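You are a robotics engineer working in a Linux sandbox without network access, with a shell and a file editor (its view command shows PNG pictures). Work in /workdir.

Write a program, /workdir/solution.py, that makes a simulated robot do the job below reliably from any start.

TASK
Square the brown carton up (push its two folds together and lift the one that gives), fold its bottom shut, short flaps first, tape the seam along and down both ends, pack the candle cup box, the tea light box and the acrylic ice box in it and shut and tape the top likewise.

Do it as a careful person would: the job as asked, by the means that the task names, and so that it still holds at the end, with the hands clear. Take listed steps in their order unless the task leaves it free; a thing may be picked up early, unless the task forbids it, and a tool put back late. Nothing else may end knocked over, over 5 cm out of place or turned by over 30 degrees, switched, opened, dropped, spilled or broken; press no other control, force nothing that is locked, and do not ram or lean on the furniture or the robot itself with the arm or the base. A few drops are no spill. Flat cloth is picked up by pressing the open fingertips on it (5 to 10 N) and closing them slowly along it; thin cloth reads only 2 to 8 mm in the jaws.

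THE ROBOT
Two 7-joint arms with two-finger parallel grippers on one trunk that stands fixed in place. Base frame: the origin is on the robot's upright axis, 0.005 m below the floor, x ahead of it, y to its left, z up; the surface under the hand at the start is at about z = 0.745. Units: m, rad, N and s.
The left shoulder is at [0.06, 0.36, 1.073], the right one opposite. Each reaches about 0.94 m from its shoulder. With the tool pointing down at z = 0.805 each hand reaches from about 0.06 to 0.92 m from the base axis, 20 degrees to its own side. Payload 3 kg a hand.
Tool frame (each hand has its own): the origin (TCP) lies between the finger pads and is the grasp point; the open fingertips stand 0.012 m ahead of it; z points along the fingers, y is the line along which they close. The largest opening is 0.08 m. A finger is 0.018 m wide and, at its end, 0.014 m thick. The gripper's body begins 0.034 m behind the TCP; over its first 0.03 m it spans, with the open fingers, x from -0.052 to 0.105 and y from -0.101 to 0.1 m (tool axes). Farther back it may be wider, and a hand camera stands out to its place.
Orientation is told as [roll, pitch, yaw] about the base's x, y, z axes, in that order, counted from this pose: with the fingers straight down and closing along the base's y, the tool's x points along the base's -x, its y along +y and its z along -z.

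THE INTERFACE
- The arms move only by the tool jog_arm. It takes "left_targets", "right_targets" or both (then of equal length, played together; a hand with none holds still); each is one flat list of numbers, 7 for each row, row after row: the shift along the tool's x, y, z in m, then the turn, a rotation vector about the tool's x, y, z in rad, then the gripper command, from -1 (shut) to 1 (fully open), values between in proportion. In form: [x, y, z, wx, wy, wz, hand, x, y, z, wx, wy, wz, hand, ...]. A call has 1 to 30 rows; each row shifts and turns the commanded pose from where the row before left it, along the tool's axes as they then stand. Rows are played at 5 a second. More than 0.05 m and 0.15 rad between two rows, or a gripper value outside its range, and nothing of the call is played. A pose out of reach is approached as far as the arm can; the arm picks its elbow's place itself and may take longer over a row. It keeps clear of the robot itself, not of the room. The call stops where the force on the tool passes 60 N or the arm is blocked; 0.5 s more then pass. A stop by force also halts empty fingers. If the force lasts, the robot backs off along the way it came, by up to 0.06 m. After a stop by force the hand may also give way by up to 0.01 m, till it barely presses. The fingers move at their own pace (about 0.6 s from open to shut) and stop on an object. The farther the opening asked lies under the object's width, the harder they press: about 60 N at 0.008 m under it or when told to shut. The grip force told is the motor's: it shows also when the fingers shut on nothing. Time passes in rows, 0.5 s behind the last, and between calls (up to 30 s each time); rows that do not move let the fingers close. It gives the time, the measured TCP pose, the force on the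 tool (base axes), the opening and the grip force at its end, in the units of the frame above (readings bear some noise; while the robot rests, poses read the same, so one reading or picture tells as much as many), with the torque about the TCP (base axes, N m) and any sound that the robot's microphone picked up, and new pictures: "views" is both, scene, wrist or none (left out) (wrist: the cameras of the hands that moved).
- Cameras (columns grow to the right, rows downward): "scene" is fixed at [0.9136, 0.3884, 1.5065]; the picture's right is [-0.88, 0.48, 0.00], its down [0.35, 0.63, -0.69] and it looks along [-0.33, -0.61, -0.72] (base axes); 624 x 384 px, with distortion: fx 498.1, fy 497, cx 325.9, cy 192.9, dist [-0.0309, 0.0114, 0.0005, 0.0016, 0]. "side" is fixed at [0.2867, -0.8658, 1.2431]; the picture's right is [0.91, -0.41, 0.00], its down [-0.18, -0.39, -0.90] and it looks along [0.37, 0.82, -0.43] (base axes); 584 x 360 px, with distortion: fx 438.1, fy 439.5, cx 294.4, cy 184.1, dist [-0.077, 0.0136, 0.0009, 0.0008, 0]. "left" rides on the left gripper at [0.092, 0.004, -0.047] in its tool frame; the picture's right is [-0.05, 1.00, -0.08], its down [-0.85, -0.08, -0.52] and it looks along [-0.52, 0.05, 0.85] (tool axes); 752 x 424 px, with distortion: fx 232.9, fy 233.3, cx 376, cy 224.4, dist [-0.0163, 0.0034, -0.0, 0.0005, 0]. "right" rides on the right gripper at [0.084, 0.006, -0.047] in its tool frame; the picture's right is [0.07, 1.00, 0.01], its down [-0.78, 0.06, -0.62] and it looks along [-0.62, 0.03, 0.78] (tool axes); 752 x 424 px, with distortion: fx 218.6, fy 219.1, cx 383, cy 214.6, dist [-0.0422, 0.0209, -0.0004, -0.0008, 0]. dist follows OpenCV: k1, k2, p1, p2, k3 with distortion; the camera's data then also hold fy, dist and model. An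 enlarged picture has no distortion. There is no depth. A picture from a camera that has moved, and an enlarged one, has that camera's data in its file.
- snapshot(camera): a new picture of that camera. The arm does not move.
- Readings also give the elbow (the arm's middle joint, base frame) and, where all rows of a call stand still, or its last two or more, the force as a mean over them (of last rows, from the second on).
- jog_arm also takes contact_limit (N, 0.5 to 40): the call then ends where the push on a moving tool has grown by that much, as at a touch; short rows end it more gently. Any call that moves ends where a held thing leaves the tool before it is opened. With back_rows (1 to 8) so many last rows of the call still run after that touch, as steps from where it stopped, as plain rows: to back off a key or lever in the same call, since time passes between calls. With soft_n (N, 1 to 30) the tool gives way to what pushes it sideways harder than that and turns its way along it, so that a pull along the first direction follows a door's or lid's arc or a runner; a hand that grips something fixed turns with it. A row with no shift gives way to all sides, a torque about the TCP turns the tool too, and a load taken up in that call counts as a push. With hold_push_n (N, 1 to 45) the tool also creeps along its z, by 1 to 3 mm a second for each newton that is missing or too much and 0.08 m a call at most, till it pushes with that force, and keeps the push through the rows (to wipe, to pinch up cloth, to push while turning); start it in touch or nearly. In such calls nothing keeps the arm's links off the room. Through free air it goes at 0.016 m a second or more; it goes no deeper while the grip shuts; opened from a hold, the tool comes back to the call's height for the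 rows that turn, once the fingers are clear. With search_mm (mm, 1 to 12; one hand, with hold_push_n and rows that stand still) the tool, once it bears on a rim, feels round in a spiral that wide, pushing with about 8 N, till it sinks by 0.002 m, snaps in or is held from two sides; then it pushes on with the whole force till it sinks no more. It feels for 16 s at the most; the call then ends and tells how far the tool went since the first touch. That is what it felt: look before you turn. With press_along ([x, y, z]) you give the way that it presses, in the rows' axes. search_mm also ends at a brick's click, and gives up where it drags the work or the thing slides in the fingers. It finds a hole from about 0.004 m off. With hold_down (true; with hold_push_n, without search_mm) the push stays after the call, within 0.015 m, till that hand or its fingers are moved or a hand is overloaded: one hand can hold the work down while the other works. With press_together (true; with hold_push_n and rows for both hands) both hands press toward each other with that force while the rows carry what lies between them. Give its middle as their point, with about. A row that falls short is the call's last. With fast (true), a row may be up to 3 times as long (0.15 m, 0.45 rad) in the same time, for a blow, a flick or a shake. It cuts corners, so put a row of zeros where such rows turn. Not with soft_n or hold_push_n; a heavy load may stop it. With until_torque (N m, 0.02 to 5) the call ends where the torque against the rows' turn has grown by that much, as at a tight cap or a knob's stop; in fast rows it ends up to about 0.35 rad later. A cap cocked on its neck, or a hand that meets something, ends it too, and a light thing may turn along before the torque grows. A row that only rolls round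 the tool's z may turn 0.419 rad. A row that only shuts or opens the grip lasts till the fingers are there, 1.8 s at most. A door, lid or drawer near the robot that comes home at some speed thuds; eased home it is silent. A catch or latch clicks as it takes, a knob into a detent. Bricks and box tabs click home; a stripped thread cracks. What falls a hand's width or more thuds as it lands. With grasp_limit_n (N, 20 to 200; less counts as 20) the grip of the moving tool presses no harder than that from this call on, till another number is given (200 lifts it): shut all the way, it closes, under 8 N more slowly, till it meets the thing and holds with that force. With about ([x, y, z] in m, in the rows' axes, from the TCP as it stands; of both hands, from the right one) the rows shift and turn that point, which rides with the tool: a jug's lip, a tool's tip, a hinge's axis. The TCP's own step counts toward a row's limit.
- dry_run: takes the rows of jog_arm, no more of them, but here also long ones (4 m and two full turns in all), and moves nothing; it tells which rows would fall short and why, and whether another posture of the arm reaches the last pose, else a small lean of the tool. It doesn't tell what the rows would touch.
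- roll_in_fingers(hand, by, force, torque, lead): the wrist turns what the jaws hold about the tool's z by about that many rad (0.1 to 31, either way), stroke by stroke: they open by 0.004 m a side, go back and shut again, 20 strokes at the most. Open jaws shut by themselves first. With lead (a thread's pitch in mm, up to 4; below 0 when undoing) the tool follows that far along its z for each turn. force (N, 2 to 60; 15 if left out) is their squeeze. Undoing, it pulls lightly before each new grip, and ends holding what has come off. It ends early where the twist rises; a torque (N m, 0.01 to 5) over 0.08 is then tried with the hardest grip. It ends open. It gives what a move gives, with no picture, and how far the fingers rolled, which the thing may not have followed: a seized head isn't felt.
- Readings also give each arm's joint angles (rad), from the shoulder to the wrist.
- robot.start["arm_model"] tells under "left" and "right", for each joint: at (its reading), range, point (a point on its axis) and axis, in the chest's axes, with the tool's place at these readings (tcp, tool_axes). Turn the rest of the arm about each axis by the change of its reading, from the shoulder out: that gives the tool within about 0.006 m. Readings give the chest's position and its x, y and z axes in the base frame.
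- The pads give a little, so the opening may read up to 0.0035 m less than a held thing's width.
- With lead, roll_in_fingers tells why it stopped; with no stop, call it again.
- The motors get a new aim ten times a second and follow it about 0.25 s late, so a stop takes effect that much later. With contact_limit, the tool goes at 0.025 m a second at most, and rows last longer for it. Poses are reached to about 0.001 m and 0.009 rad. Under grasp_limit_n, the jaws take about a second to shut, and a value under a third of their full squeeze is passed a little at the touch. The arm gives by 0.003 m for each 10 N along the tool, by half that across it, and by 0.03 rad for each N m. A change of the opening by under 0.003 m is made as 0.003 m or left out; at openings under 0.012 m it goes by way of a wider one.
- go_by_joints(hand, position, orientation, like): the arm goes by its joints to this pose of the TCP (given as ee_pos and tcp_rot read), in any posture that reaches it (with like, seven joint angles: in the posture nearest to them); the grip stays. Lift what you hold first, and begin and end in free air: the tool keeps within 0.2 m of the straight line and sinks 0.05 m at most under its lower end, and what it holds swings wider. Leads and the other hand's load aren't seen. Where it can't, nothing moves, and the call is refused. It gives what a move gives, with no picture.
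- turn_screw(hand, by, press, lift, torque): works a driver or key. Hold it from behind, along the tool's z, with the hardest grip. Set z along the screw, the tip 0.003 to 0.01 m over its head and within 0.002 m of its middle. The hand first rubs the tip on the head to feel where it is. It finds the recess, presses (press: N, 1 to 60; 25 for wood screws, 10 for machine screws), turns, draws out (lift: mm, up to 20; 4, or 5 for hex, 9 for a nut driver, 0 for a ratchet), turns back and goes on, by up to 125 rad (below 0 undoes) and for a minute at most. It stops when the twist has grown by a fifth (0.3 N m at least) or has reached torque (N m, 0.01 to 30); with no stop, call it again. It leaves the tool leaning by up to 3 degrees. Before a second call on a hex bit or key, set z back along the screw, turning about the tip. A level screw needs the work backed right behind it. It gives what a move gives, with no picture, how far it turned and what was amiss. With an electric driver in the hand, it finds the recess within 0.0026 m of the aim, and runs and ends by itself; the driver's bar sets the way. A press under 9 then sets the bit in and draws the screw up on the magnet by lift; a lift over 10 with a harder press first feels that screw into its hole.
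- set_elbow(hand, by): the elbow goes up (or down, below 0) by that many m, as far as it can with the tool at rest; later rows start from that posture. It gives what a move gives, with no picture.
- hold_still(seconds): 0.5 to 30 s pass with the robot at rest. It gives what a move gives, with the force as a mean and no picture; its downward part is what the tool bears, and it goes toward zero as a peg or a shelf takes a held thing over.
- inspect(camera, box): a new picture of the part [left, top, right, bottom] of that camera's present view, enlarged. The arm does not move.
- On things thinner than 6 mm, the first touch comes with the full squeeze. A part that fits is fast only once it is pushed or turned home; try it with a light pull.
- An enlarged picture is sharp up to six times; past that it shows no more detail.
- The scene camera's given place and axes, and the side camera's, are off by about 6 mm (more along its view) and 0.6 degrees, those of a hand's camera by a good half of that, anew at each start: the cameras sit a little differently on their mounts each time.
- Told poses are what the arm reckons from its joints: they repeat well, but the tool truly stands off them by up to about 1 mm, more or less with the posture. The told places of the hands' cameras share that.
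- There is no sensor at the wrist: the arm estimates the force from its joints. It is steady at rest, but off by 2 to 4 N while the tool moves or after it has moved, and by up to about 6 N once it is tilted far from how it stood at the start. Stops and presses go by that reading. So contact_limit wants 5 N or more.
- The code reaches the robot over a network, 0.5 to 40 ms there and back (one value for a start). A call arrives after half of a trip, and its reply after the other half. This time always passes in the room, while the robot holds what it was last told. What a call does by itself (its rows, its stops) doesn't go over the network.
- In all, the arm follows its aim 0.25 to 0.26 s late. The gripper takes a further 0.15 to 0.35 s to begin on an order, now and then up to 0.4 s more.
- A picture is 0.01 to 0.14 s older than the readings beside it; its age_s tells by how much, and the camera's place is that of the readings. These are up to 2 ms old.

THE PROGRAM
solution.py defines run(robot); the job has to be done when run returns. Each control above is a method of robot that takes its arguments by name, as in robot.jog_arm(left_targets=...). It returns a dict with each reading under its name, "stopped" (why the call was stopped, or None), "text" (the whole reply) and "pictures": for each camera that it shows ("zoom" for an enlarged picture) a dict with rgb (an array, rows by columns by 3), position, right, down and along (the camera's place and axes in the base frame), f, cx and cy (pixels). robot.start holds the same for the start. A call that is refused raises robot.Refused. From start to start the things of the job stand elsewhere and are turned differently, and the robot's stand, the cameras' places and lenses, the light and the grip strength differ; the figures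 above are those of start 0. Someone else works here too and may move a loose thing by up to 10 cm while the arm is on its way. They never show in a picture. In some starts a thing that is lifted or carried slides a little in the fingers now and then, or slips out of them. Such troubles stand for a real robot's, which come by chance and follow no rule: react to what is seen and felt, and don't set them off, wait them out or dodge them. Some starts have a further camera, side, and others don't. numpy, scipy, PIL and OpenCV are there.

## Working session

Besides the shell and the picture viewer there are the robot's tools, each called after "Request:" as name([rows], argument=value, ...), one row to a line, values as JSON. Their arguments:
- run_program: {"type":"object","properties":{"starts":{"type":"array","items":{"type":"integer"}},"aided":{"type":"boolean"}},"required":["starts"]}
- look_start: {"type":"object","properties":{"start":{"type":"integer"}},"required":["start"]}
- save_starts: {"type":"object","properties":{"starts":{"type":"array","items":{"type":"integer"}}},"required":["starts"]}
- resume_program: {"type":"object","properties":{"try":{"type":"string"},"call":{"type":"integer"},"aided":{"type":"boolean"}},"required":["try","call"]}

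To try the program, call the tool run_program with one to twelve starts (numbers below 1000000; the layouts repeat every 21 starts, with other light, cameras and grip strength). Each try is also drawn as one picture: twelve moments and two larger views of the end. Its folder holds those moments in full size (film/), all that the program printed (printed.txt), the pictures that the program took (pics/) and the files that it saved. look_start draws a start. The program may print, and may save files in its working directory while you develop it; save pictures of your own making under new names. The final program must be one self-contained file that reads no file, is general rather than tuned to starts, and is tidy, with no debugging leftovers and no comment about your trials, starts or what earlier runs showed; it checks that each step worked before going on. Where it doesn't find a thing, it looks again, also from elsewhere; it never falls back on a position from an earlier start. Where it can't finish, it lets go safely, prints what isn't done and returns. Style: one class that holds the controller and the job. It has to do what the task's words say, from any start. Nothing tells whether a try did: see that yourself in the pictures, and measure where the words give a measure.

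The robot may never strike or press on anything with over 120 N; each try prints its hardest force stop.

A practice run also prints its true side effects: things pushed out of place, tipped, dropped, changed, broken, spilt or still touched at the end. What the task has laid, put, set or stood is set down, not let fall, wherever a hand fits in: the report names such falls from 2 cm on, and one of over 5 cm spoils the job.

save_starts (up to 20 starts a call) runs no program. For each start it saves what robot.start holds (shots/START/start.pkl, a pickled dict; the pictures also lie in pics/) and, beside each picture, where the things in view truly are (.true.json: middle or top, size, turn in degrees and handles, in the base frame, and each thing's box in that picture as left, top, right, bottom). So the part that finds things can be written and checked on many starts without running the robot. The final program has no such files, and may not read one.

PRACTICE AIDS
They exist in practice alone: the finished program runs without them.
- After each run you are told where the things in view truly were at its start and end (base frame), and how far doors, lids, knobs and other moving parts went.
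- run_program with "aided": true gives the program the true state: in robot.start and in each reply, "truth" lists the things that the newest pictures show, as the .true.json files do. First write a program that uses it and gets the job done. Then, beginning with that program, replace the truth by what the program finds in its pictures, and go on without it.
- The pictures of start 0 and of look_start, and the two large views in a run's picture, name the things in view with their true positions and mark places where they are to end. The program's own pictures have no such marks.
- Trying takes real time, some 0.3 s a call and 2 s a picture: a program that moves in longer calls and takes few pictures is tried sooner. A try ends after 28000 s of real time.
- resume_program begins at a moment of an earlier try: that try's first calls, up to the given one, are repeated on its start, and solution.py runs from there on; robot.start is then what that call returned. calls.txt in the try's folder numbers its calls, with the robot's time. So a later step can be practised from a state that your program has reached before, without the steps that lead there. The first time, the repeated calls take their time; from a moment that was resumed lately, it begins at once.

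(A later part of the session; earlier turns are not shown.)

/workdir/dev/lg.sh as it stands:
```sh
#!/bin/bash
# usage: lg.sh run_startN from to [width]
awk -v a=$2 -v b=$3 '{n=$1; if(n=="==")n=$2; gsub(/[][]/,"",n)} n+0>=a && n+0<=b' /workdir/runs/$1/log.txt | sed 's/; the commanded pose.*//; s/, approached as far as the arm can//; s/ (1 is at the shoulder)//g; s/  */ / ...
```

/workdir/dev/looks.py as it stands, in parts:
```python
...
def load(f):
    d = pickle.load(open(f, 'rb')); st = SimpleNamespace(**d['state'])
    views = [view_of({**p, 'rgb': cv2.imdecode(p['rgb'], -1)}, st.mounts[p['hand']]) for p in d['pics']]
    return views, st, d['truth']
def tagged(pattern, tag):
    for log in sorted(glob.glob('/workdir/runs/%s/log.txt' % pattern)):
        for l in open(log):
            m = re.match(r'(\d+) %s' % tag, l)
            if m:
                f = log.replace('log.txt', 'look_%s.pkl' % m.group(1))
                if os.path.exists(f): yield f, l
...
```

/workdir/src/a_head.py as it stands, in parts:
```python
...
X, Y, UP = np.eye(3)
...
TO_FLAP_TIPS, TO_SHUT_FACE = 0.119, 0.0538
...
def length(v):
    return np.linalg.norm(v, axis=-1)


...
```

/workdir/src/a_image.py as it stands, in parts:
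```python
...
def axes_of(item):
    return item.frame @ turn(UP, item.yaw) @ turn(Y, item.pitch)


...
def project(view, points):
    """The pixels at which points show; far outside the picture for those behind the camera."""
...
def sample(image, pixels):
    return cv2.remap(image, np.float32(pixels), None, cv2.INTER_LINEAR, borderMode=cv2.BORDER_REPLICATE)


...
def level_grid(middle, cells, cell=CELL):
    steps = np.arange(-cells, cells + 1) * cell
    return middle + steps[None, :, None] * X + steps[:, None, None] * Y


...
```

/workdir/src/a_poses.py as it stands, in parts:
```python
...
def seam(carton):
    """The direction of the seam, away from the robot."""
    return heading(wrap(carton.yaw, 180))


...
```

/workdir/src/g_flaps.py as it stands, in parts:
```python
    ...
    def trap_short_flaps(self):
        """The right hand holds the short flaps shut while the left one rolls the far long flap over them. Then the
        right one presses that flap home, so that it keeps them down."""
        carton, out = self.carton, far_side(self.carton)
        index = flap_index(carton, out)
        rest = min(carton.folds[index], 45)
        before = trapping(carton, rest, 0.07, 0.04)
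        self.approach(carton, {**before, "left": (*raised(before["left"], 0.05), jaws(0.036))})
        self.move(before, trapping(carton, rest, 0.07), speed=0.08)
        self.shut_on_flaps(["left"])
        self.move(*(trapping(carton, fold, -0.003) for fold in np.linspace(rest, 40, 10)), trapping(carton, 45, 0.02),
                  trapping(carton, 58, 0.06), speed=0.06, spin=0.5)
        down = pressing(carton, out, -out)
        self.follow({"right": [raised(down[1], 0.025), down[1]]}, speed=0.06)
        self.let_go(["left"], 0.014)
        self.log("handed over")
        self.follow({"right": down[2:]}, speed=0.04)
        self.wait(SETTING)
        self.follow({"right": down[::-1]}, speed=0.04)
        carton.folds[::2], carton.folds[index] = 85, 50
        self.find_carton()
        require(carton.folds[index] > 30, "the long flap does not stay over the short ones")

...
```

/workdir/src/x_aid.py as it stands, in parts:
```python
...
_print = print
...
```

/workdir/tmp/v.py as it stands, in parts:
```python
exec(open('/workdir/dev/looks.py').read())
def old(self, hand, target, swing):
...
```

```bash
cd /workdir && for d in runs/110_start* runs/101_start*; do awk -v d=$(basename $d) '/carton: off/{ if (match($0,/mid \[[^]]*\]/)) m=substr($0,RSTART,RLENGTH)} /handed over/{print d, m, $0}' $d/log.txt | head -4; done | sed 's/  */ /g; s/ T \[.*//; s/handed over//' | cut -c1-200
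```

```text
110_start100 mid [0.608 0.016 0.856] 155 : L[1.2 3.3 0.8] R[1.8 0.2 5.3] | th 90.4 bb=55 lb=87 rb=87 ft=2 mid [0.605 0.017 0.856] yaw -80.8
110_start101 mid [0.562 0.016 0.85 ] 152 : L[-0.5 -0.6 -0.6] R[-1.3 0.4 3.9] | th 88.8 bb=-9 fb=53 lb=88 rb=86 mid [0.558 0.019 0.85 ] yaw 90.0
110_start101 mid [0.559 0.016 0.783] 396 : L[0. 1.1 0.3] R[-0.9 -0.5 5.7] | th 88.3 bb=90 fb=90 lb=90 rb=90 bt=53 ft=-51 lt=86 rt=88 mid [0.556 0.015 0.783] yaw 90.8
110_start102 mid [0.459 0.073 0.854] 155 : L[ 0.5 2.2 -5.1] R[ 0.3 -1.4 5.2] | th 88.3 bb=54 lb=86 rb=88 ft=2 mid [0.456 0.073 0.854] yaw -89.3
110_start102 mid [0.463 0.079 0.788] 403 : L[ 0.2 0.4 -5.1] R[ 0.7 -1.2 3.7] | th 88.2 bb=90 fb=90 lb=90 rb=90 bt=-51 ft=53 lt=88 rt=86 mid [0.46 0.079 0.787] yaw -90.0
110_start50 mid [ 0.528 -0.005 0.854] 153 : L[ 1.3 0.6 -1.7] R[ 2.1 -1.7 4.6] | th 87.8 bb=57 lb=86 rb=89 mid [ 0.527 -0.005 0.854] yaw -79.5
110_start50 mid [0.53 0.004 0.787] 436 : L[ 0.8 0.8 -1.2] R[ 3.3 -1.9 5.3] | th 87.1 bb=90 fb=90 lb=90 rb=90 bt=-51 ft=53 lt=89 rt=85 mid [0.527 0.003 0.787] yaw -79.6
110_start76 mid [ 0.608 -0.016 0.86 ] 152 : L[ 3.7 1.7 -4.3] R[-0.3 -0.2 0.7] | th 88.5 bb=29 lb=81 rb=86 mid [0.575 0.042 0.862] yaw -89.9
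110_start76 mid [ 0.609 -0.017 0.86 ] 187 : L[ 3. 2.7 -4.9] R[-0.2 -0.1 0.7] | th 89.1 bb=30 lb=82 rb=85 mid [0.575 0.039 0.86 ] yaw -88.7
110_start76 mid [ 0.608 -0.017 0.86 ] 223 : L[ 2.1 2.4 -4.2] R[ 0.1 -0.1 2.4] | th 89.4 bb=31 lb=83 rb=85 mid [ 0.578 -0.015 0.86 ] yaw -89.4
110_start78 mid [ 0.59 -0.065 0.863] 150 : L[ 1.4 -0.9 0.2] R[1. 1.2 3.8] | th 89.3 bb=52 lb=86 rb=87 ft=4 mid [ 0.585 -0.065 0.863] yaw -79.9
110_start78 mid [ 0.591 -0.062 0.797] 469 : L[-0.1 -0.2 0. ] R[2.4 1.9 0.9] | th 89.0 bb=90 fb=90 lb=90 rb=90 bt=-37 ft=54 lt=88 rt=86 mid [ 0.591 -0.062 0.797] yaw -79.0
110_start84 mid [ 0.56 -0.017 0.864] 132 : L[-0.7 -0.6 -1.1] R[-1.2 0.7 6.9] | th 88.5 bb=54 lb=86 rb=88 mid [ 0.556 -0.017 0.864] yaw -89.2
110_start85 mid [ 0.575 -0.031 0.867] 155 : L[-0.6 0.3 4.9] R[-0.1 -2.8 4.1] | th 90.2 bb=55 lb=87 rb=87 ft=2 mid [ 0.574 -0.031 0.867] yaw -90.0
110_start85 mid [ 0.574 -0.033 0.8 ] 403 : L[-0.4 -1.1 3.6] R[ 3.1 -2.1 2.9] | th 89.9 bb=90 fb=90 lb=90 rb=90 bt=-50 ft=55 lt=87 rt=87 mid [ 0.573 -0.033 0.8 ] yaw -89.5
110_start89 mid [ 0.559 -0. 0.868] 170 : L[-0.8 -0.2 1.1] R[-1.2 -0.1 4.6] | th 89.1 bb=53 lb=86 rb=88 mid [0.555 0.001 0.868] yaw -90.9
110_start89 mid [0.559 0.001 0.802] 417 : L[-1.5 -0.6 2.1] R[0.4 0.2 3. ] | th 88.1 bb=90 fb=90 lb=90 rb=90 bt=-51 ft=51 lt=88 rt=85 mid [0.553 0.001 0.802] yaw -88.9
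110_start90 mid [ 0.561 -0.015 0.851] 190 : L[ 0.1 -1. -0.1] R[ 1. -0.5 0.3] | th 87.5 bb=34 lb=81 rb=88 mid [0.523 0.037 0.853] yaw -77.1
110_start90 mid [ 0.562 -0.015 0.851] 227 : L[-0.5 -1.1 0.3] R[1.1 0.5 0.4] | th 88.4 bb=30 lb=81 rb=86 mid [ 0.531 -0.019 0.851] yaw -79.5
110_start90 mid [ 0.559 -0.017 0.785] 521 : L[ 0.5 -0.7 0.2] R[ 2.7 -0.7 3.9] | th 89.8 bb=90 fb=90 lb=90 rb=90 bt=-50 ft=53 lt=87 rt=87 mid [ 0.555 -0.017 0.785] yaw -79.1
110_start95 mid [ 0.558 -0.016 0.859] 167 : L[ 2.9 -5.3 -3.3] R[2.9 0.5 4.8] | th 89.5 bb=53 lb=87 rb=87 ft=2 mid [ 0.553 -0.015 0.859] yaw -90.3
110_start95 mid [ 0.561 -0.019 0.793] 411 : L[ 3.8 -4.7 -3.8] R[ 0.1 -2.2 4.4] | th 89.3 bb=90 fb=90 lb=90 rb=90 bt=-50 ft=53 lt=87 rt=86 mid [ 0.557 -0.019 0.793] yaw -90.2
110_start98 mid [0.481 0.068 0.862] 169 : L[-0.7 -0.3 -3.1] R[ 0.8 -3.3 5.6] | th 89.7 bb=54 lb=87 rb=87 mid [0.478 0.071 0.862] yaw -90.9
110_start98 mid [0.481 0.063 0.795] 425 : L[-1.6 -0.2 -1.6] R[ 1.8 -1.3 4.5] | th 89.4 bb=90 fb=90 lb=90 rb=90 bt=-50 ft=52 lt=87 rt=86 mid [0.478 0.063 0.795] yaw -88.8
101_start65 mid [ 0.609 -0.015 0.859] 196 : L[ 2.9 -2. 1. ] R[ 1.2 -0.2 3.5] | th 90.2 bb=53 lb=87 rb=87 mid [ 0.605 -0.013 0.859] yaw -90.3
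101_start65 mid [ 0.612 -0.017 0.792] 487 : L[ 1.3 -2.4 2.6] R[ 1.3 -0.8 3.1] | th 89.9 bb=90 fb=90 lb=90 rb=90 bt=-37 ft=54 lt=87 rt=87 mid [ 0.611 -0.017 0.792] yaw -89.3
101_start66 mid [ 0.558 -0.016 0.854] 157 : L[-0.7 -5.8 -3.6] R[ 0.6 -1.4 5.6] | th 90.0 bb=54 lb=87 rb=87 mid [ 0.555 -0.013 0.854] yaw -81.5
101_start66 mid [ 0.557 -0.015 0.788] 399 : L[-0.9 -6.2 -3.9] R[ 1.4 -1.3 4.4] | th 89.2 bb=90 fb=90 lb=90 rb=90 bt=-50 ft=51 lt=87 rt=86 mid [ 0.552 -0.017 0.788] yaw -78.3
101_start67 mid [ 0.56 -0.017 0.864] 194 : L[-4.7 0.2 1.7] R[ 1.4 -0.7 5.2] | th 90.0 bb=52 lb=87 rb=87 mid [ 0.555 -0.015 0.864] yaw -91.1
101_start67 mid [ 0.56 -0.015 0.797] 482 : L[-4.3 -0.1 1.9] R[ 1. -3.1 4.8] | th 89.7 bb=90 fb=90 lb=90 rb=90 bt=-51 ft=55 lt=87 rt=87 mid [ 0.559 -0.016 0.797] yaw -89.2
101_start70 mid [ 0.622 -0.132 0.865] 163 : L[ 1.6 -1.7 -3.3] R[1.5 0.4 3.9] | th 88.8 bb=52 lb=86 rb=88 ft=4 mid [ 0.617 -0.132 0.865] yaw -89.9
101_start70 mid [ 0.624 -0.127 0.799] 440 : L[ 0.9 -3.2 -3.1] R[5.3 1.2 2. ] | th 88.6 bb=90 fb=90 lb=90 rb=90 bt=-37 ft=53 lt=88 rt=86 mid [ 0.62 -0.127 0.799] yaw -90.0
101_start71 mid [0.524 0.007 0.854] 149 : L[-1.1 -2.3 -0.5] R[ 1.1 -0.4 4.8] | th 89.1 bb=55 lb=87 rb=88 mid [0.523 0.008 0.854] yaw -79.6
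101_start71 mid [ 0.53 -0.001 0.787] 423 : L[-0.9 -2. -2. ] R[ 2.3 -0.6 2.6] | th 88.7 bb=90 fb=90 lb=90 rb=90 bt=-51 ft=55 lt=88 rt=86 mid [ 0.529 -0.001 0.787] yaw -79.4
101_start72 mid [ 0.544 -0.128 0.854] 176 : L[ 0.1 -0.6 1.6] R[ 0.9 -0.8 3.7] | th 88.3 bb=54 lb=86 rb=88 mid [ 0.54 -0.126 0.854] yaw -80.5
101_start72 mid [ 0.547 -0.128 0.788] 478 : L[ 3.5 -0.4 3. ] R[ 0.3 -0.8 3.5] | th 87.3 bb=90 fb=89 lb=90 rb=90 bt=-37 ft=53 lt=89 rt=85 mid [ 0.545 -0.13 0.788] yaw -79.5
101_start73 mid [0.495 0.16 0.85 ] 175 : L[ 1. -0.8 -1. ] R[0.5 1.4 5. ] | th 90.4 bb=-9 fb=52 lb=86 rb=87 bt=2 mid [0.489 0.16 0.85 ] yaw 98.3
101_start73 mid [0.497 0.159 0.784] 475 : L[ 0.9 -1. -0.8] R[ 1.8 -2.7 5.3] | th 89.8 bb=90 fb=90 lb=90 rb=90 bt=53 ft=-37 lt=87 rt=87 mid [0.495 0.159 0.784] yaw 99.7
101_start75 mid [ 0.592 -0.028 0.863] 161 : L[-1.3 -1.3 0.6] R[ 0.1 -1.4 2.7] | th 89.4 bb=53 lb=86 rb=87 ft=3 mid [ 0.589 -0.027 0.863] yaw -90.2
101_start75 mid [ 0.586 -0.031 0.797] 437 : L[-1.2 -1.8 0. ] R[ 1.8 -0.3 0.7] | th 89.6 bb=90 fb=90 lb=90 rb=90 bt=-38 ft=54 lt=87 rt=87 mid [ 0.585 -0.031 0.797] yaw -89.6
101_start78 mid [ 0.589 -0.071 0.863] 147 : L[-0.1 -0.7 -0.2] R[1.8 2.3 3. ] | th 90.1 bb=52 lb=87 rb=87 ft=5 mid [ 0.583 -0.071 0.863] yaw -80.1
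101_start78 mid [ 0.592 -0.061 0.797] 458 : L[ 0.2 -1.5 0.2] R[ 3.1 2.2 -0.2] | th 90.0 bb=90 fb=90 lb=90 rb=90 bt=-37 ft=53 lt=87 rt=87 mid [ 0.59 -0.061 0.797] yaw -78.4
101_start82 mid [0.511 0.033 0.852] 134 : L[ 0.9 -1.2 1.8] R[1.4 1.2 5. ] | th 87.6 bb=52 lb=85 rb=88 mid [0.505 0.035 0.852] yaw -89.1
101_start82 mid [0.517 0.032 0.786] 399 : L[-0.3 -2.3 2.6] R[ 1.1 -0.4 4.2] | th 87.1 bb=90 fb=90 lb=90 rb=90 bt=-37 ft=52 lt=89 rt=85 mid [0.514 0.032 0.785] yaw -89.5
101_start83 mid [ 0.576 -0.031 0.866] 162 : L[-1.6 -1.8 0.2] R[1.4 0.1 4.1] | th 89.3 bb=53 lb=86 rb=87 ft=2 mid [ 0.572 -0.029 0.866] yaw -90.5
101_start83 mid [ 0.576 -0.034 0.8 ] 399 : L[ 0. -1.9 1.5] R[1.3 0.4 4.1] | th 89.3 bb=90 fb=90 lb=90 rb=90 bt=-51 ft=55 lt=88 rt=87 mid [ 0.575 -0.034 0.8 ] yaw -89.0
```

```bash
cd /workdir && for d in runs/110_start* ; do awk -v d=$(basename $d) '/carton: off/{ if (match($0,/\|\|.*yaw [-0-9.]*/)) m=substr($0,RSTART+11,RLENGTH-11); f=1} /holding:/{if(f)print d, m, "=>", $0; f=0}' $d/log.txt | head -2; done | sed 's/  */ /g; s/ T \[.*//; s/holding://; s/R\[[^]]*\]//; s/[lr][bt]=[0-9]* //g; s/110_start//' | cut -c1-200
```

```text
100 bb=52 fb=49 mid [0.608 0.02 0.856] yaw -179.7 => 207  L[ 0.8 1.9 16.2]  | th 89.9 bb=89 fb=90 mid [0.607 0.021 0.856] yaw -179.6
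101 bb=52 fb=53 mid [0.56 0.016 0.85 ] yaw 0.2 => 201  L[-4. -1. 15.9]  | th 88.3 bb=90 fb=89 mid [0.559 0.017 0.85 ] yaw -0.8
101 fb=90 bt=46 ft=40 mid [0.563 0.013 0.783] yaw 0.9 => 451  L[-3.7 -0.8 13.9]  | th 88.3 fb=90 bt=88 ft=89 mid [0.562 0.013 0.783] yaw 0.8
102 bb=53 fb=52 mid [0.462 0.079 0.854] yaw -170.2 => 208  L[-0.3 0.2 15.9]  | th 88.2 bb=90 fb=90 mid [0.462 0.079 0.854] yaw -170.2
50 bb=53 fb=52 mid [0.529 0.002 0.854] yaw -179.4 => 225  L[-1.1 -0.6 16. ]  | th 87.1 bb=90 fb=90 mid [0.529 0.002 0.854] yaw -179.6
50 bb=90 bt=43 ft=48 mid [ 0.531 -0.001 0.787] yaw -179.6 => 491  L[ 2.6 -0.9 12.6]  | th 87.1 bb=90 fb=90 bt=90 ft=89 mid [ 0.53 -0.001 0.787] yaw -179.7
76 bb=31 fb=43 mid [ 0.608 -0.016 0.859] yaw 179.9 => 305  L[ 1.7 0.4 10.8]  | th 89.6 bb=90 fb=50 mid [ 0.607 -0.046 0.86 ] yaw -176.9
78 bb=52 fb=52 mid [ 0.592 -0.058 0.863] yaw -179.7 => 219  L[-3.2 -1.9 21. ]  | th 89.1 bb=90 fb=90 mid [ 0.592 -0.06 0.863] yaw -179.7
78 bt=43 ft=47 mid [ 0.595 -0.063 0.797] yaw -178.9 => 521  L[-0.2 -1.2 15.6]  | th 89.0 bt=90 ft=89 mid [ 0.595 -0.063 0.797] yaw -178.8
84 bb=53 fb=51 mid [ 0.56 -0.014 0.864] yaw -179.3 => 181  L[-0.1 0.3 15.6]  | th 87.3 bb=90 fb=90 mid [ 0.56 -0.014 0.864] yaw -179.2
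85 bb=52 fb=51 mid [ 0.576 -0.029 0.867] yaw 180.0 => 204  L[ 0.6 1.9 17.5]  | th 89.9 bb=90 fb=90 mid [ 0.576 -0.029 0.866] yaw -179.9
85 bt=41 ft=43 mid [ 0.578 -0.029 0.8 ] yaw -178.9 => 455  L[-0.3 2.5 15.1]  | th 89.9 bt=89 ft=88 mid [ 0.578 -0.029 0.8 ] yaw -178.8
89 bb=53 fb=50 mid [0.558 0. 0.868] yaw 180.0 => 224  L[-0.1 -0.7 19.4]  | th 88.1 bb=90 fb=90 mid [ 0.558 -0. 0.868] yaw -179.7
89 bt=40 ft=47 mid [ 0.56 -0.004 0.802] yaw -179.2 => 475  L[-4.8 -2. 18. ]  | th 88.1 fb=90 bt=88 ft=87 mid [ 0.56 -0.003 0.802] yaw -179.4
90 bb=51 fb=51 mid [ 0.56 -0.016 0.851] yaw -180.0 => 325  L[ 0. 0. 17.4]  | th 89.8 bb=89 fb=90 mid [ 0.56 -0.016 0.851] yaw -179.8
90 bt=41 ft=44 mid [ 0.56 -0.016 0.785] yaw -179.4 => 578  L[-0.8 -1.1 13.1]  | th 89.8 fb=90 bt=88 ft=88 mid [ 0.559 -0.017 0.785] yaw -179.1
95 bb=52 fb=50 mid [ 0.561 -0.014 0.859] yaw -179.6 => 216  L[-2. -0.5 16.8]  | th 89.3 bb=90 fb=90 mid [ 0.561 -0.015 0.859] yaw -179.6
95 bt=39 ft=46 mid [ 0.559 -0.016 0.793] yaw -179.0 => 466  L[-1.1 -0.5 12.2]  | th 89.3 bt=88 ft=87 mid [ 0.559 -0.016 0.793] yaw -179.1
98 bb=52 fb=51 mid [0.48 0.065 0.862] yaw -169.4 => 224  L[-1.1 -0.9 20.1]  | th 89.5 bb=90 fb=90 mid [0.48 0.064 0.862] yaw -169.5
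98 bt=42 ft=46 mid [0.481 0.063 0.795] yaw -169.3 => 478  L[ 0.2 -0.6 17.3]  | th 89.4 fb=90 bt=90 ft=90 mid [0.481 0.063 0.795] yaw -169.3
```

```bash
cd /workdir && for s in trap_short_flaps fold_last_flap " tape "; do echo "$s"; for d in runs/110_start* runs/101_start* runs/084_start*; do grep -B3 "^==.*$s" $d/log.txt | grep "carton: off" | sed 's/.*folds \[\([^]]*\)\].*/\1/' | awk '{printf "%d/%d ", $2,$4}'; done; echo; done; dev/lg.sh 110_start89 515 526 200; python3 dev/ov.py 110_start89:523 110_start89:655
```

```text
trap_short_flaps
52/2 -8/52 43/-51 52/0 -51/43 52/1 -52/43 31/0 51/3 -37/43 51/2 52/2 -51/43 52/1 -51/44 30/0 -51/42 52/0 -51/43 52/0 -50/42 52/2 -37/42 51/1 -50/41 52/2 -51/43 51/3 -38/43 52/0 -51/43 51/1 -37/42 -9/52 43/-37 52/1 -39/42 51/1 -37/42 51/0 -37/43 52/1 -51/43 52/1 -51/43 52/2 -51/43 52/1 -51/44 50/3 52/1 -2/51 41/-38 52/2 -37/43 52/2 -51/43 51/1 -51/43 51/2 -51/43 
fold_last_flap
53/50 52/53 47/41 53/52 45/47 53/52 43/49 31/44 52/51 43/47 52/51 52/50 41/44 54/51 40/49 52/53 43/45 54/51 40/47 53/52 43/46 51/50 42/43 53/49 39/46 53/51 40/45 52/52 39/47 53/51 42/48 53/51 43/47 52/54 46/44 53/49 39/45 52/50 45/44 53/52 44/48 53/51 40/47 53/51 41/48 53/50 41/48 53/50 36/48 51/46 53/50 51/52 45/41 54/50 38/47 53/51 38/47 54/51 39/48 53/50 38/48 
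 tape 
90/90 90/90 90/90 90/90 90/90 90/90 90/74 70/90 90/90 90/90 90/90 90/90 90/90 90/90 90/90 71/90 90/90 72/90 90/90 72/90 90/90 90/90 90/90 71/90 90/90 90/90 90/90 71/90 90/90 90/90 90/90 90/90 90/90 90/90 90/90 70/90 90/90 72/90 90/90 90/90 90/90 90/90 90/90 90/90 90/90 90/90 90/90 90/90 90/90 90/90 90/90 90/90 90/90 90/90 90/90 90/90 90/75 72/90 
518 lowered: [ 0.0006 0.0004 -0.001 ] L[-2.3 -1.3 3.5] R[ 0. -0.1 -3.6] | th 88.1 fb=90 ft=90 lt=90 mid [ 0.561 -0.002 0.802] yaw 179.5
523 found: carton off [-0. 1. 1.] yaw 0.6 ang 92.3 support 0.51 twist right 0.84
523 carton: off [-1. 1. 1.] yaw 0.0 ang 93.2 folds [46. 51. 90. 90.] || th 88.1 bt=90 ft=90 rt=90 mid [ 0.561 -0.002 0.802] yaw 179.4
525 trouble: L[-2.3 0.2 2.4] R[ 0.4 -0.4 0.1] | th 88.1 bt=90 ft=90 rt=90 mid [ 0.561 -0.002 0.802] yaw 179.4
```

View /workdir/tmp/a.png

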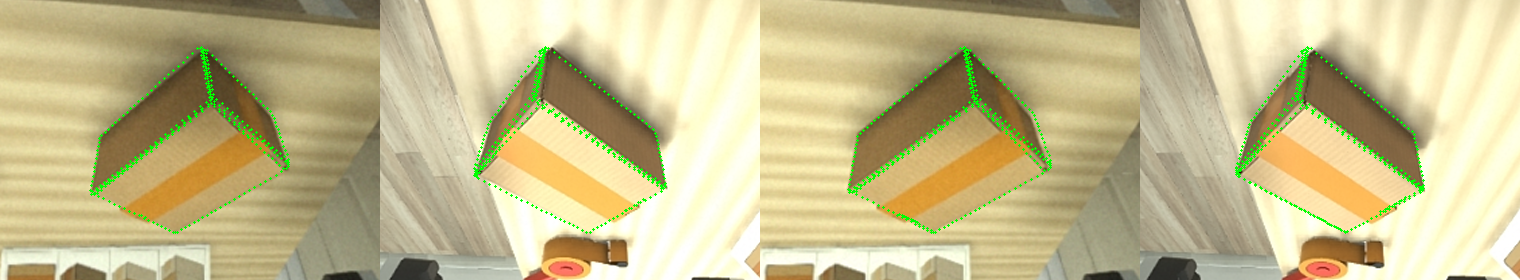

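```bash
cd /workdir && cat > tmp/t1.py <<'E'
import os
exec(open('/workdir/dev/looks.py').read())
def shows_tape(views, carton):
    strips = carton.middle + UP * TO_SHUT_FACE + level_grid(0 * X, 5, 0.009) @ axes_of(carton).T
    out=[]
    for view in views:
        t = np.median(sample(view.tint, project(view, strips)), axis=1)
        out.append(min(length(t[5]-t[0]), length(t[5]-t[-1])) - length(t[0]-t[-1]))
    return out
for step in ('tape', 'fold_last_flap'):
    R=[]
    for log in sorted(glob.glob('/workdir/runs/*/log.txt')):
        if not re.search(r'/(07[4-9]|08|09|1)', log): continue
        for l in open(log):
            m = re.match(r'== (\d+) step \d+ %s ' % step, l)
            f = m and log.replace('log.txt', 'look_%s.pkl' % m.group(1))
            if m and os.path.exists(f):
                try: v, st, tr = load(f)
                except Exception as e: continue
                R.append((np.mean(shows_tape(v, st.carton)), np.round(shows_tape(v, st.carton),2), f[14:]))
    R.sort(key=first); _print(step, len(R)); [_print(r) for r in R[:5]+R[-4:]]
E
OMP_NUM_THREADS=1 timeout 500 python3 tmp/t1.py
```

```text
tape 98
(np.float32(0.0044917534), array([-0.  ,  0.01], dtype=float32), '101_start72/look_573.pkl')
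(np.float32(0.053795572), array([0.02, 0.09], dtype=float32), '082_start37/look_494.pkl')
(np.float32(0.24003938), array([0.23, 0.25], dtype=float32), '084_start24/look_334.pkl')
(np.float32(0.28110847), array([0.26, 0.3 ], dtype=float32), '074_start14/look_513.pkl')
(np.float32(0.28646332), array([0.23, 0.34], dtype=float32), '084_start23/look_551.pkl')
(np.float32(0.38704005), array([0.34, 0.43], dtype=float32), '082_start9/look_503.pkl')
(np.float32(0.38708872), array([0.37, 0.41], dtype=float32), '084_start62/look_289.pkl')
(np.float32(0.38832074), array([0.34, 0.44], dtype=float32), '082_start9/look_254.pkl')
(np.float32(0.39353144), array([0.37, 0.42], dtype=float32), '084_start62/look_598.pkl')
fold_last_flap 95
(np.float32(-0.22225662), array([-0.28, -0.17], dtype=float32), '101_start82/look_435.pkl')
(np.float32(-0.21643296), array([-0.23, -0.21], dtype=float32), '075_start17/look_447.pkl')
(np.float32(-0.18145734), array([-0.15, -0.21], dtype=float32), '110_start98/look_459.pkl')
(np.float32(-0.17875256), array([-0.23, -0.13], dtype=float32), '110_start102/look_439.pkl')
(np.float32(-0.16292623), array([-0.15, -0.18], dtype=float32), '082_start37/look_429.pkl')
(np.float32(-0.015154886), array([-0.01, -0.02], dtype=float32), '075_start12/look_177.pkl')
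(np.float32(-0.014418032), array([-0.  , -0.03], dtype=float32), '101_start75/look_191.pkl')
(np.float32(-0.01357281), array([-0.02, -0.01], dtype=float32), '110_start90/look_291.pkl')
(np.float32(-0.011072938), array([-0.02, -0.  ], dtype=float32), '101_start72/look_207.pkl')
```

```bash
cd /workdir && dev/lg.sh 110_start84 275 315 200; dev/lg.sh 110_start89 545 575 200; ls runs/110_start84/*.pkl | tr '\n' ' ' | sed 's/runs.110_start84.//g'
```

```text
282 found: carton off [ 0. -0. 2.] yaw 0.3 ang 92.6 support 0.60
282 carton: off [ 0. -0. 2.] yaw 0.3 ang 92.6 folds [-49. -52. -51. -46.] || th 87.3 bb=90 fb=90 lb=90 rb=90 bt=-52 ft=-50 lt=-51 rt=-51 mid [ 0.558 -0.017 0.797] yaw -89.3
== 282 step 16 splay t=724
285 approach: carton off [ 0. -0. 2.] yaw 0.3 ang 92.6 | there off [ 0. -0. 2.] yaw 0.2 ang 92.6 | gain 0.00 support 0.71
294 found: carton off [0. 0. 2.] yaw 0.3 ang 92.7 support 0.61
294 carton: off [0. 0. 2.] yaw 0.3 ang 92.7 folds [-48. -35. -51. -44.] || th 87.3 bb=90 fb=90 lb=90 rb=90 bt=-34 ft=-50 lt=-51 rt=-51 mid [ 0.522 -0.166 0.797] yaw -89.6
297 found: candle cup box off [-1. -0. 0.] yaw -0.1 support 0.90
300 approach: candle cup box off [-53. -14. 0.] yaw 0.9 | there off [-53. -15. 0.] yaw 1.3 | gain 0.76 support 0.19
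302 trouble: L[-1.2 -1. -0.3] R[-1.3 0.2 0.1] | th 87.3 bb=90 fb=90 lb=90 rb=90 bt=-34 ft=-50 lt=-51 mid [ 0.521 -0.165 0.797] yaw -89.6
307 found: carton off [0. 0. 2.] yaw 0.3 ang 92.7 support 0.62
307 carton: off [0. 0. 2.] yaw 0.3 ang 92.7 folds [-48. -35. -51. -44.] || th 87.3 bb=90 fb=90 lb=90 rb=90 bt=-34 ft=-50 lt=-51 rt=-51 mid [ 0.522 -0.166 0.797] yaw -89.6
310 found: candle cup box off [-1. -0. 0.] yaw 0.9 support 0.91
312 trouble: L[-0.7 0. -1. ] R[-0.6 0. -0.1] | th 87.3 fb=90 lb=90 bt=-34 ft=-50 lt=-51 rt=-51 mid [ 0.521 -0.166 0.798] yaw -89.6
545 load: tape gun off [-45. 14. 34.] yaw -0.2 pitch 15.8 shift [-4.2 -0. -0. ] support 0.80 gap 0.0220 28 N
549 straightened: L[-1.4 4.8 1.7] R[ 1.9 -5. -6.7] | th 88.1 fb=90 bt=90 ft=90 lt=90 rt=90 mid [ 0.561 -0.002 0.802] yaw 179.4
552 load: tape gun off [-46. -21. 36.] yaw -2.9 pitch -0.7 shift [ 0.2 -0. -1.5] support 0.77 gap 0.0220 27 N
554 approach: carton off [-1. 1. 1.] yaw 0.3 ang 93.0 | there off [2. 2. 1.] yaw -0.1 ang 90.6 | gain 0.02 support 0.33 twist left 1.86
558 holding: L[-1.6 1.8 13.3] R[ 1.8 -3.7 -6.4] | th 88.1 fb=90 bt=90 ft=90 rt=90 mid [ 0.561 -0.003 0.802] yaw 179.3
559 roll: [ 0.14 0.007 10. ] [0.1403 0.005 ] R[ 2.1 -2.8 -5.6] L[-2. 1.8 13.3]
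561 roll: [ 0.118 0.007 10. ] [0.1167 0.0076] R[ 2.7 -1.9 -5.9] L[-1.7 1.6 13.2]
 [562] ['heard: rip']
562 roll: [ 0.1033 0.007 10. ] [0.1089 0.0066] R[ 7.4 -2.3 -5.5] L[-5.9 0.5 14.1]
 [563] ['heard: rip']
563 roll: [ 0.1037 0.048 10. ] [0.1034 0.0492] R[ 4.4 -3.8 -3.1] L[-4.6 0. 13.5]
564 roll: [ 0.0909 0.069 10. ] [0.0906 0.0697] R[ 2.4 -2.7 -6.7] L[-2.5 -0.2 13.6]
565 roll: [ 0.0889 0.0624 10. ] [0.0889 0.0636] R[ 2.2 -2.7 -6.1] L[-2.5 -0.2 13.4]
566 roll: [ 0.0889 0.0611 10. ] [0.0886 0.0621] R[ 2.3 -2.4 -6.3] L[-2.5 -0.2 13.4]
567 roll: [ 0.0889 0.0597 10. ] [0.0884 0.0599] R[ 2.1 -2.5 -5.9] L[-2.3 -0.2 13.5]
568 roll: [ 0.0889 0.0584 10. ] [0.0884 0.0596] R[ 2.1 -2.5 -6.1] L[-2.6 -0.2 13.4]
569 roll: [ 0.0889 0.057 10. ] [0.0881 0.0576] R[ 1.7 -2.8 -5.7] L[-2.4 -0.3 13.1]
570 roll: [ 0.0889 0.0557 10. ] [0.0877 0.0574] R[ 1.9 -2.8 -4.6] L[-2.5 -0.2 13.5]
572 trouble: L[-2.5 -0.2 13.5] R[ 1.9 -2.8 -4.6] | th 88.1 fb=90 bt=90 ft=90 rt=90 mid [ 0.561 -0.004 0.802] yaw 179.3
 [574] ['heard: rip']
look_109.pkl look_111.pkl look_120.pkl look_122.pkl look_137.pkl look_14.pkl look_140.pkl look_149.pkl look_151.pkl look_162.pkl look_165.pkl look_168.pkl look_17.pkl look_175.pkl look_177.pkl look_219.pkl look_228.pkl look_23.pkl look_230.pkl look_245.pkl look_247.pkl look_256.pkl look_259.pkl look_268.pkl look_270.pkl look_282.pkl look_285.pkl look_294.pkl look_297.pkl look_300.pkl look_307.pkl look_310.pkl look_317.pkl look_32.pkl look_320.pkl look_327.pkl look_330.pkl look_337.pkl look_340.pkl look_36.pkl look_42.pkl look_51.pkl look_53.pkl look_61.pkl look_63.pkl look_77.pkl look_79.pkl look_92.pkl look_94.pkl state_109.pkl state_12.pkl state_120.pkl state_137.pkl state_149.pkl state_162.pkl state_228.pkl state_245.pkl state_256.pkl state_268.pkl state_282.pkl state_49.pkl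 state_77.pkl state_92.pkl 
```

```bash
cd /workdir && python3 dev/ov.py 101_start72:573 082_start37:494 084_start24:334 084_start23:551; for d in runs/110_start* runs/101_start* runs/084_start*; do grep "roll: \[ *0.0[89][0-9]* *0.0[56][0-9]* *10" $d/log.txt | sed 's/\[/ /g; s/\]/ /g' | awk -v d=$(basename $d) 'BEGIN{printf "%s: ", substr(d,10)} {if($4>0.068){if(n)printf "%d(%.1f) ",n,z*1000; n=0} else {n++; z=$7}} END{printf "%d(%.1f) | ",n,z*1000}'; done
```

```text
100: 6(58.4) | 101: 5(59.2) 5(58.3) | 102: 4(60.0) | 50: 3(60.4) 4(59.8) | 76: 4(58.5) | 78: 2(62.7) 3(61.6) | 84: 5(59.9) | 85: 4(59.8) 4(58.9) | 89: 6(58.3) 6(57.6) 6(57.4) 6(57.1) 6(57.1) 6(57.5) | 90: 6(58.7) 6(57.2) | 95: 5(59.0) 4(60.2) | 98: 5(59.1) 6(58.1) | 65: 4(59.6) 5(58.7) | 66: 6(57.6) 3(61.2) | 67: 4(59.5) 4(58.2) | 70: 3(62.3) 3(61.2) | 71: 4(60.3) 6(59.0) | 72: 3(60.7) 2(63.1) | 73: 4(59.1) 6(58.1) | 75: 4(59.6) 5(59.0) | 76: 0(0.0) | 78: 3(62.9) 2(62.0) | 82: 4(61.0) 5(58.7) | 83: 4(59.7) 3(61.5) | 21: 4(58.9) 5(57.8) | 22: 5(58.6) 6(57.9) | 23: 5(59.3) 5(59.4) | 24: 3(60.0) | 28: 4(59.1) | 30: 0(0.0) | 31: 3(60.3) 5(58.5) | 36: 6(58.5) 3(59.3) | 50: 0(0.0) | 53: 5(59.1) 5(58.1) | 58: 4(58.8) 6(57.0) | 62: 5(59.1) 6(57.3) 5(58.4) | 
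```

View /workdir/tmp/a.png

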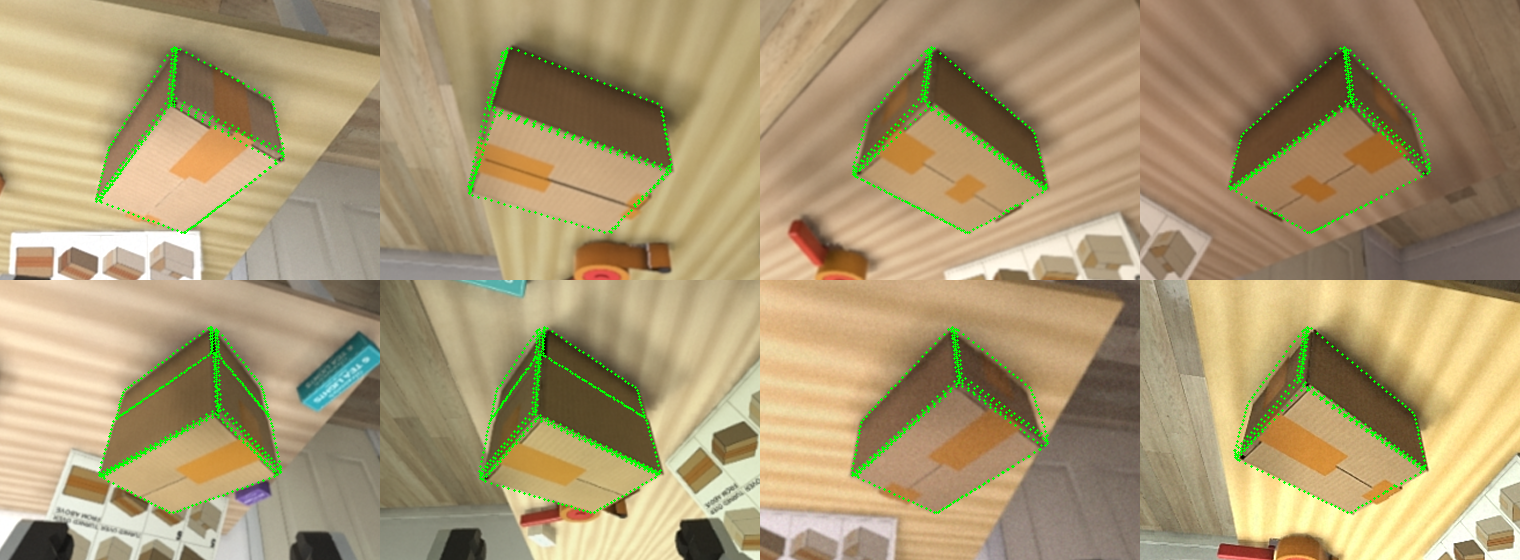

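```bash
cd /workdir && cat > dev/cover.py <<'E'
"""cover.py regex: tape coverage along the seam (near end first) after each taping."""
import os
exec(open('/workdir/dev/looks.py').read())
def profile(views, carton):
    ahead = seam(carton); side = np.cross(UP, ahead)
    grid = carton.middle + UP * TO_SHUT_FACE + np.linspace(-0.09, 0.09, 37)[:, None, None] * ahead + np.array([-0.045, -0.01, 0.01, 0.045])[:, None] * side
    out = []
    for view in views:
        t = sample(view.tint, project(view, grid)); card = np.median(t[:, ::3], axis=(0, 1))
        out.append(length(t[:, 1:3] - card).min(axis=1))
    return np.mean(out, axis=0)
for log in sorted(glob.glob('/workdir/runs/*/log.txt')):
    if not re.search(sys.argv[1], log): continue
    for l in open(log):
        m = re.match(r'== (\d+) step \d+ tape ', l)
        f = m and log.replace('log.txt', 'look_%s.pkl' % m.group(1))
        if m and os.path.exists(f):
            v, st, tr = load(f); p = profile(v, st.carton)
            s = ''.join('#' if x > 0.25 else '+' if x > 0.12 else '.' for x in p)
            if len(sys.argv) > 2 or set(s) != {'#'}: _print(s, f[14:-4])
E
OMP_NUM_THREADS=1 timeout 500 python3 dev/cover.py '/(07[4-9]|08|09|1)'
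```

```text
###############################+..... 074_start1/look_609
###########+.........+############### 074_start14/look_513
+++++++############################## 074_start2/look_603
####################################+ 074_start5/look_364
+#################################### 075_start10/look_274
#########################..........## 082_start19/look_225
#########################............ 082_start19/look_484
########+..........+#####............ 082_start37/look_494
+##################.................+ 083_start7/look_572
############################......... 084_start21/look_252
###################################+. 084_start21/look_503
+##################..............#### 084_start23/look_551
##################+.................. 084_start24/look_334
############################......... 084_start36/look_588
##################################+.. 084_start58/look_257
###########################+##+++++++ 101_start67/look_305
##############+.....................# 101_start72/look_573
##################################+.. 101_start75/look_255
#########################+..........# 101_start83/look_495
+#################################### 110_start50/look_536
####################################+ 110_start89/look_271
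```

```bash
cd /workdir && dev/lg.sh 101_start72 520 570 150 | grep -v "heard: rip" | sed 's/| th.*//'
```

```text
523 load: tape gun off [-44. -26. 37.] yaw -3.0 pitch 0.6 shift [-2.3 0. -0.4] support 0.75 gap 0.0221 59 N
525 approach: carton off [-1. -1. 1.] yaw 0.8 ang 92.9 
529 holding: L[-1.1 -0.4 14.5] R[ 1.9 -3.7 -6.7] 
530 roll: [ 0.14 0.007 10. ] [0.1406 0.0043] R[ 1.1 -3.7 -6.3] L[-1. -0.3 14.3]
532 roll: [ 0.118 0.007 10. ] [0.1177 0.0074] R[ 2.7 -3.9 -8. ] L[-1. -0.4 13.9]
533 roll: [ 0.1033 0.007 10. ] [0.1107 0.0062] R[ 7.7 -2.6 -7.5] L[-2.7 -0.2 14.4]
534 roll: [ 0.1055 0.048 10. ] [0.1077 0.0489] R[ 4. -3.5 -6.2] L[-2.5 -0.3 14.2]
535 roll: [ 0.0927 0.069 10. ] [0.0933 0.0698] R[ 2.5 -4.7 -7.7] L[-2.4 -0.2 14.2]
536 roll: [ 0.0907 0.0624 10. ] [0.0905 0.063 ] R[ 2.1 -5.5 -5. ] L[-2.5 -0.3 14.2]
537 roll: [ 0.0907 0.0611 10. ] [0.0901 0.0631] R[ 2.3 -5.2 -3.9] L[-2.5 -0.3 14.2]
 [538] ['heard: snap']
538 roll: [-0.005 0.0614 10. ] [-0.0046 0.062 ] R[ 1.4 -3. -8. ] L[-2.3 -0.5 13.7]
542 roll: [ -0.085 0.0602 -45. ] [-0.083 0.0628] R[ 2.2 -4.4 -0.5] L[-1.2 0.1 0.6]
547 holding: L[-2. 2.2 10.4] R[ 1.1 -4.3 -0.8] 
548 roll: [ -0.117 0.041 -65. ] [-0.1175 0.0413] R[ 2.2 -3.5 -6.3] L[-0.7 0.7 9.7]
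549 roll: [ -0.1061 0.041 -65. ] [-0.1068 0.0413] R[-0.2 -4.7 -7.1] L[-0.7 0.3 9.9]
550 roll: [ -0.1036 0.041 -65. ] [-0.1065 0.0392] R[-3.6 -4.5 -7.3] L[ 1.4 -0.4 9.3]
551 roll: [ -0.104 0.005 -65. ] [-0.105 0.0049] R[-0.1 -4.6 -5.7] L[ 3.2 -0.4 9.6]
552 roll: [ -0.104 0.005 -54. ] [-0.1065 0.005 ] R[-1.3 -5.4 -7.5] L[ 2.9 -0.4 9.2]
553 roll: [ -0.104 0.005 -48. ] [-0.1068 0.0046] R[-4.2 -5.6 -9. ] L[ 2.7 -0.2 9. ]
554 roll: [ -0.104 0.005 -42. ] [-0.1068 0.0047] R[-3.5 -4.6 -8.8] L[ 2.6 -0.6 8.9]
 [555] ['heard: snap']
555 roll: [ -0.104 0.005 -36. ] [-0.1095 0.0043] R[-6.9 -6.1 -6.6] L[ 3.2 -0.6 8.6]
556 roll: [ -0.13 0.01 -36. ] [-0.1294 0.0104] R[ 2.2 -3.1 -7.7] L[ 2. -0.7 9. ]
560 roll: [ -0.13 0.15 -10. ] [-0.1287 0.1508] R[ 0.7 -3.6 -8. ] L[-0.6 -3.2 1.5]
564 load: tape gun off [ 0. 2. -3.] yaw 0.4 pitch -0.8 shift [ 0. -0. 3.4] support 0.47 gap 0.0221 59 N
568 lowered: [-0.0004 -0.0002 -0.0022] L[ 0.3 -2.2 2.7] R[-0.1 0.7 -3.4] 
```

```bash
cd /workdir && for f in runs/07[4-9]*/log.txt runs/08*/log.txt runs/09*/log.txt runs/1*/log.txt; do grep -A1 "snap'" $f | grep "roll:" | grep -v "roll: \[ *-0.1[0-9]* *0.005 " | sed "s#^#$(basename $(dirname $f)) #"; done | sed 's/  */ /g' | cut -c1-150
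```

```text
074_start9 250 roll: [ -0.117 0.041 -65. ] [-0.1179 0.0415] R[-1.8 -1.1 -3.5] L[-1.1 -0.2 0. ]
076_start3 494 roll: [ -0.099 0.005 -36. ] [-0.1003 0.0034] R[-2.8 -2.4 -5.6] L[2.6 0.1 4.5]
076_start8 281 roll: [ -0.0992 0.005 -36. ] [-0.1048 0.0011] R[-8.4 2.6 -4.7] L[4.9 1.8 5.5]
078_start15 521 roll: [ -0.0997 0.005 -36. ] [-0.1027 0.0022] R[-7.1 -0.6 -7.3] L[ 1.7 -0.9 4.9]
082_start32 484 roll: [ -0.098 0.005 -36. ] [-0.1032 0.0028] R[-4.8 0.6 -3.3] L[2.7 1. 6.9]
082_start41 260 roll: [ -0.0999 0.005 -36. ] [-0.1048 0.0024] R[-10.6 0.1 -2.7] L[ 4.9 -0.8 4.7]
082_start41 512 roll: [ -0.0989 0.005 -36. ] [-0.1024 0.003 ] R[-6.7 -0.1 -5.6] L[3.3 1.2 4.6]
083_start7 538 roll: [-0.005 0.06 10. ] [-0.0058 0.0608] R[-0.3 3.6 1.5] L[ 0.7 -1.7 12.6]
084_start21 486 roll: [ -0.0971 0.005 -36. ] [-0.099 0.0042] R[-1.5 3.4 -6.7] L[0. 0.9 5.9]
101_start72 538 roll: [-0.005 0.0614 10. ] [-0.0046 0.062 ] R[ 1.4 -3. -8. ] L[-2.3 -0.5 13.7]
110_start89 506 roll: [ -0.0996 0.005 -42. ] [-0.1027 0.0023] R[-1.6 -2.8 -7. ] L[0.4 1.9 8.1]
110_start89 638 roll: [ -0.0996 0.005 -36. ] [-0.1041 0.0014] R[-2.1 -2. -5.8] L[2.3 0.6 7.2]
```

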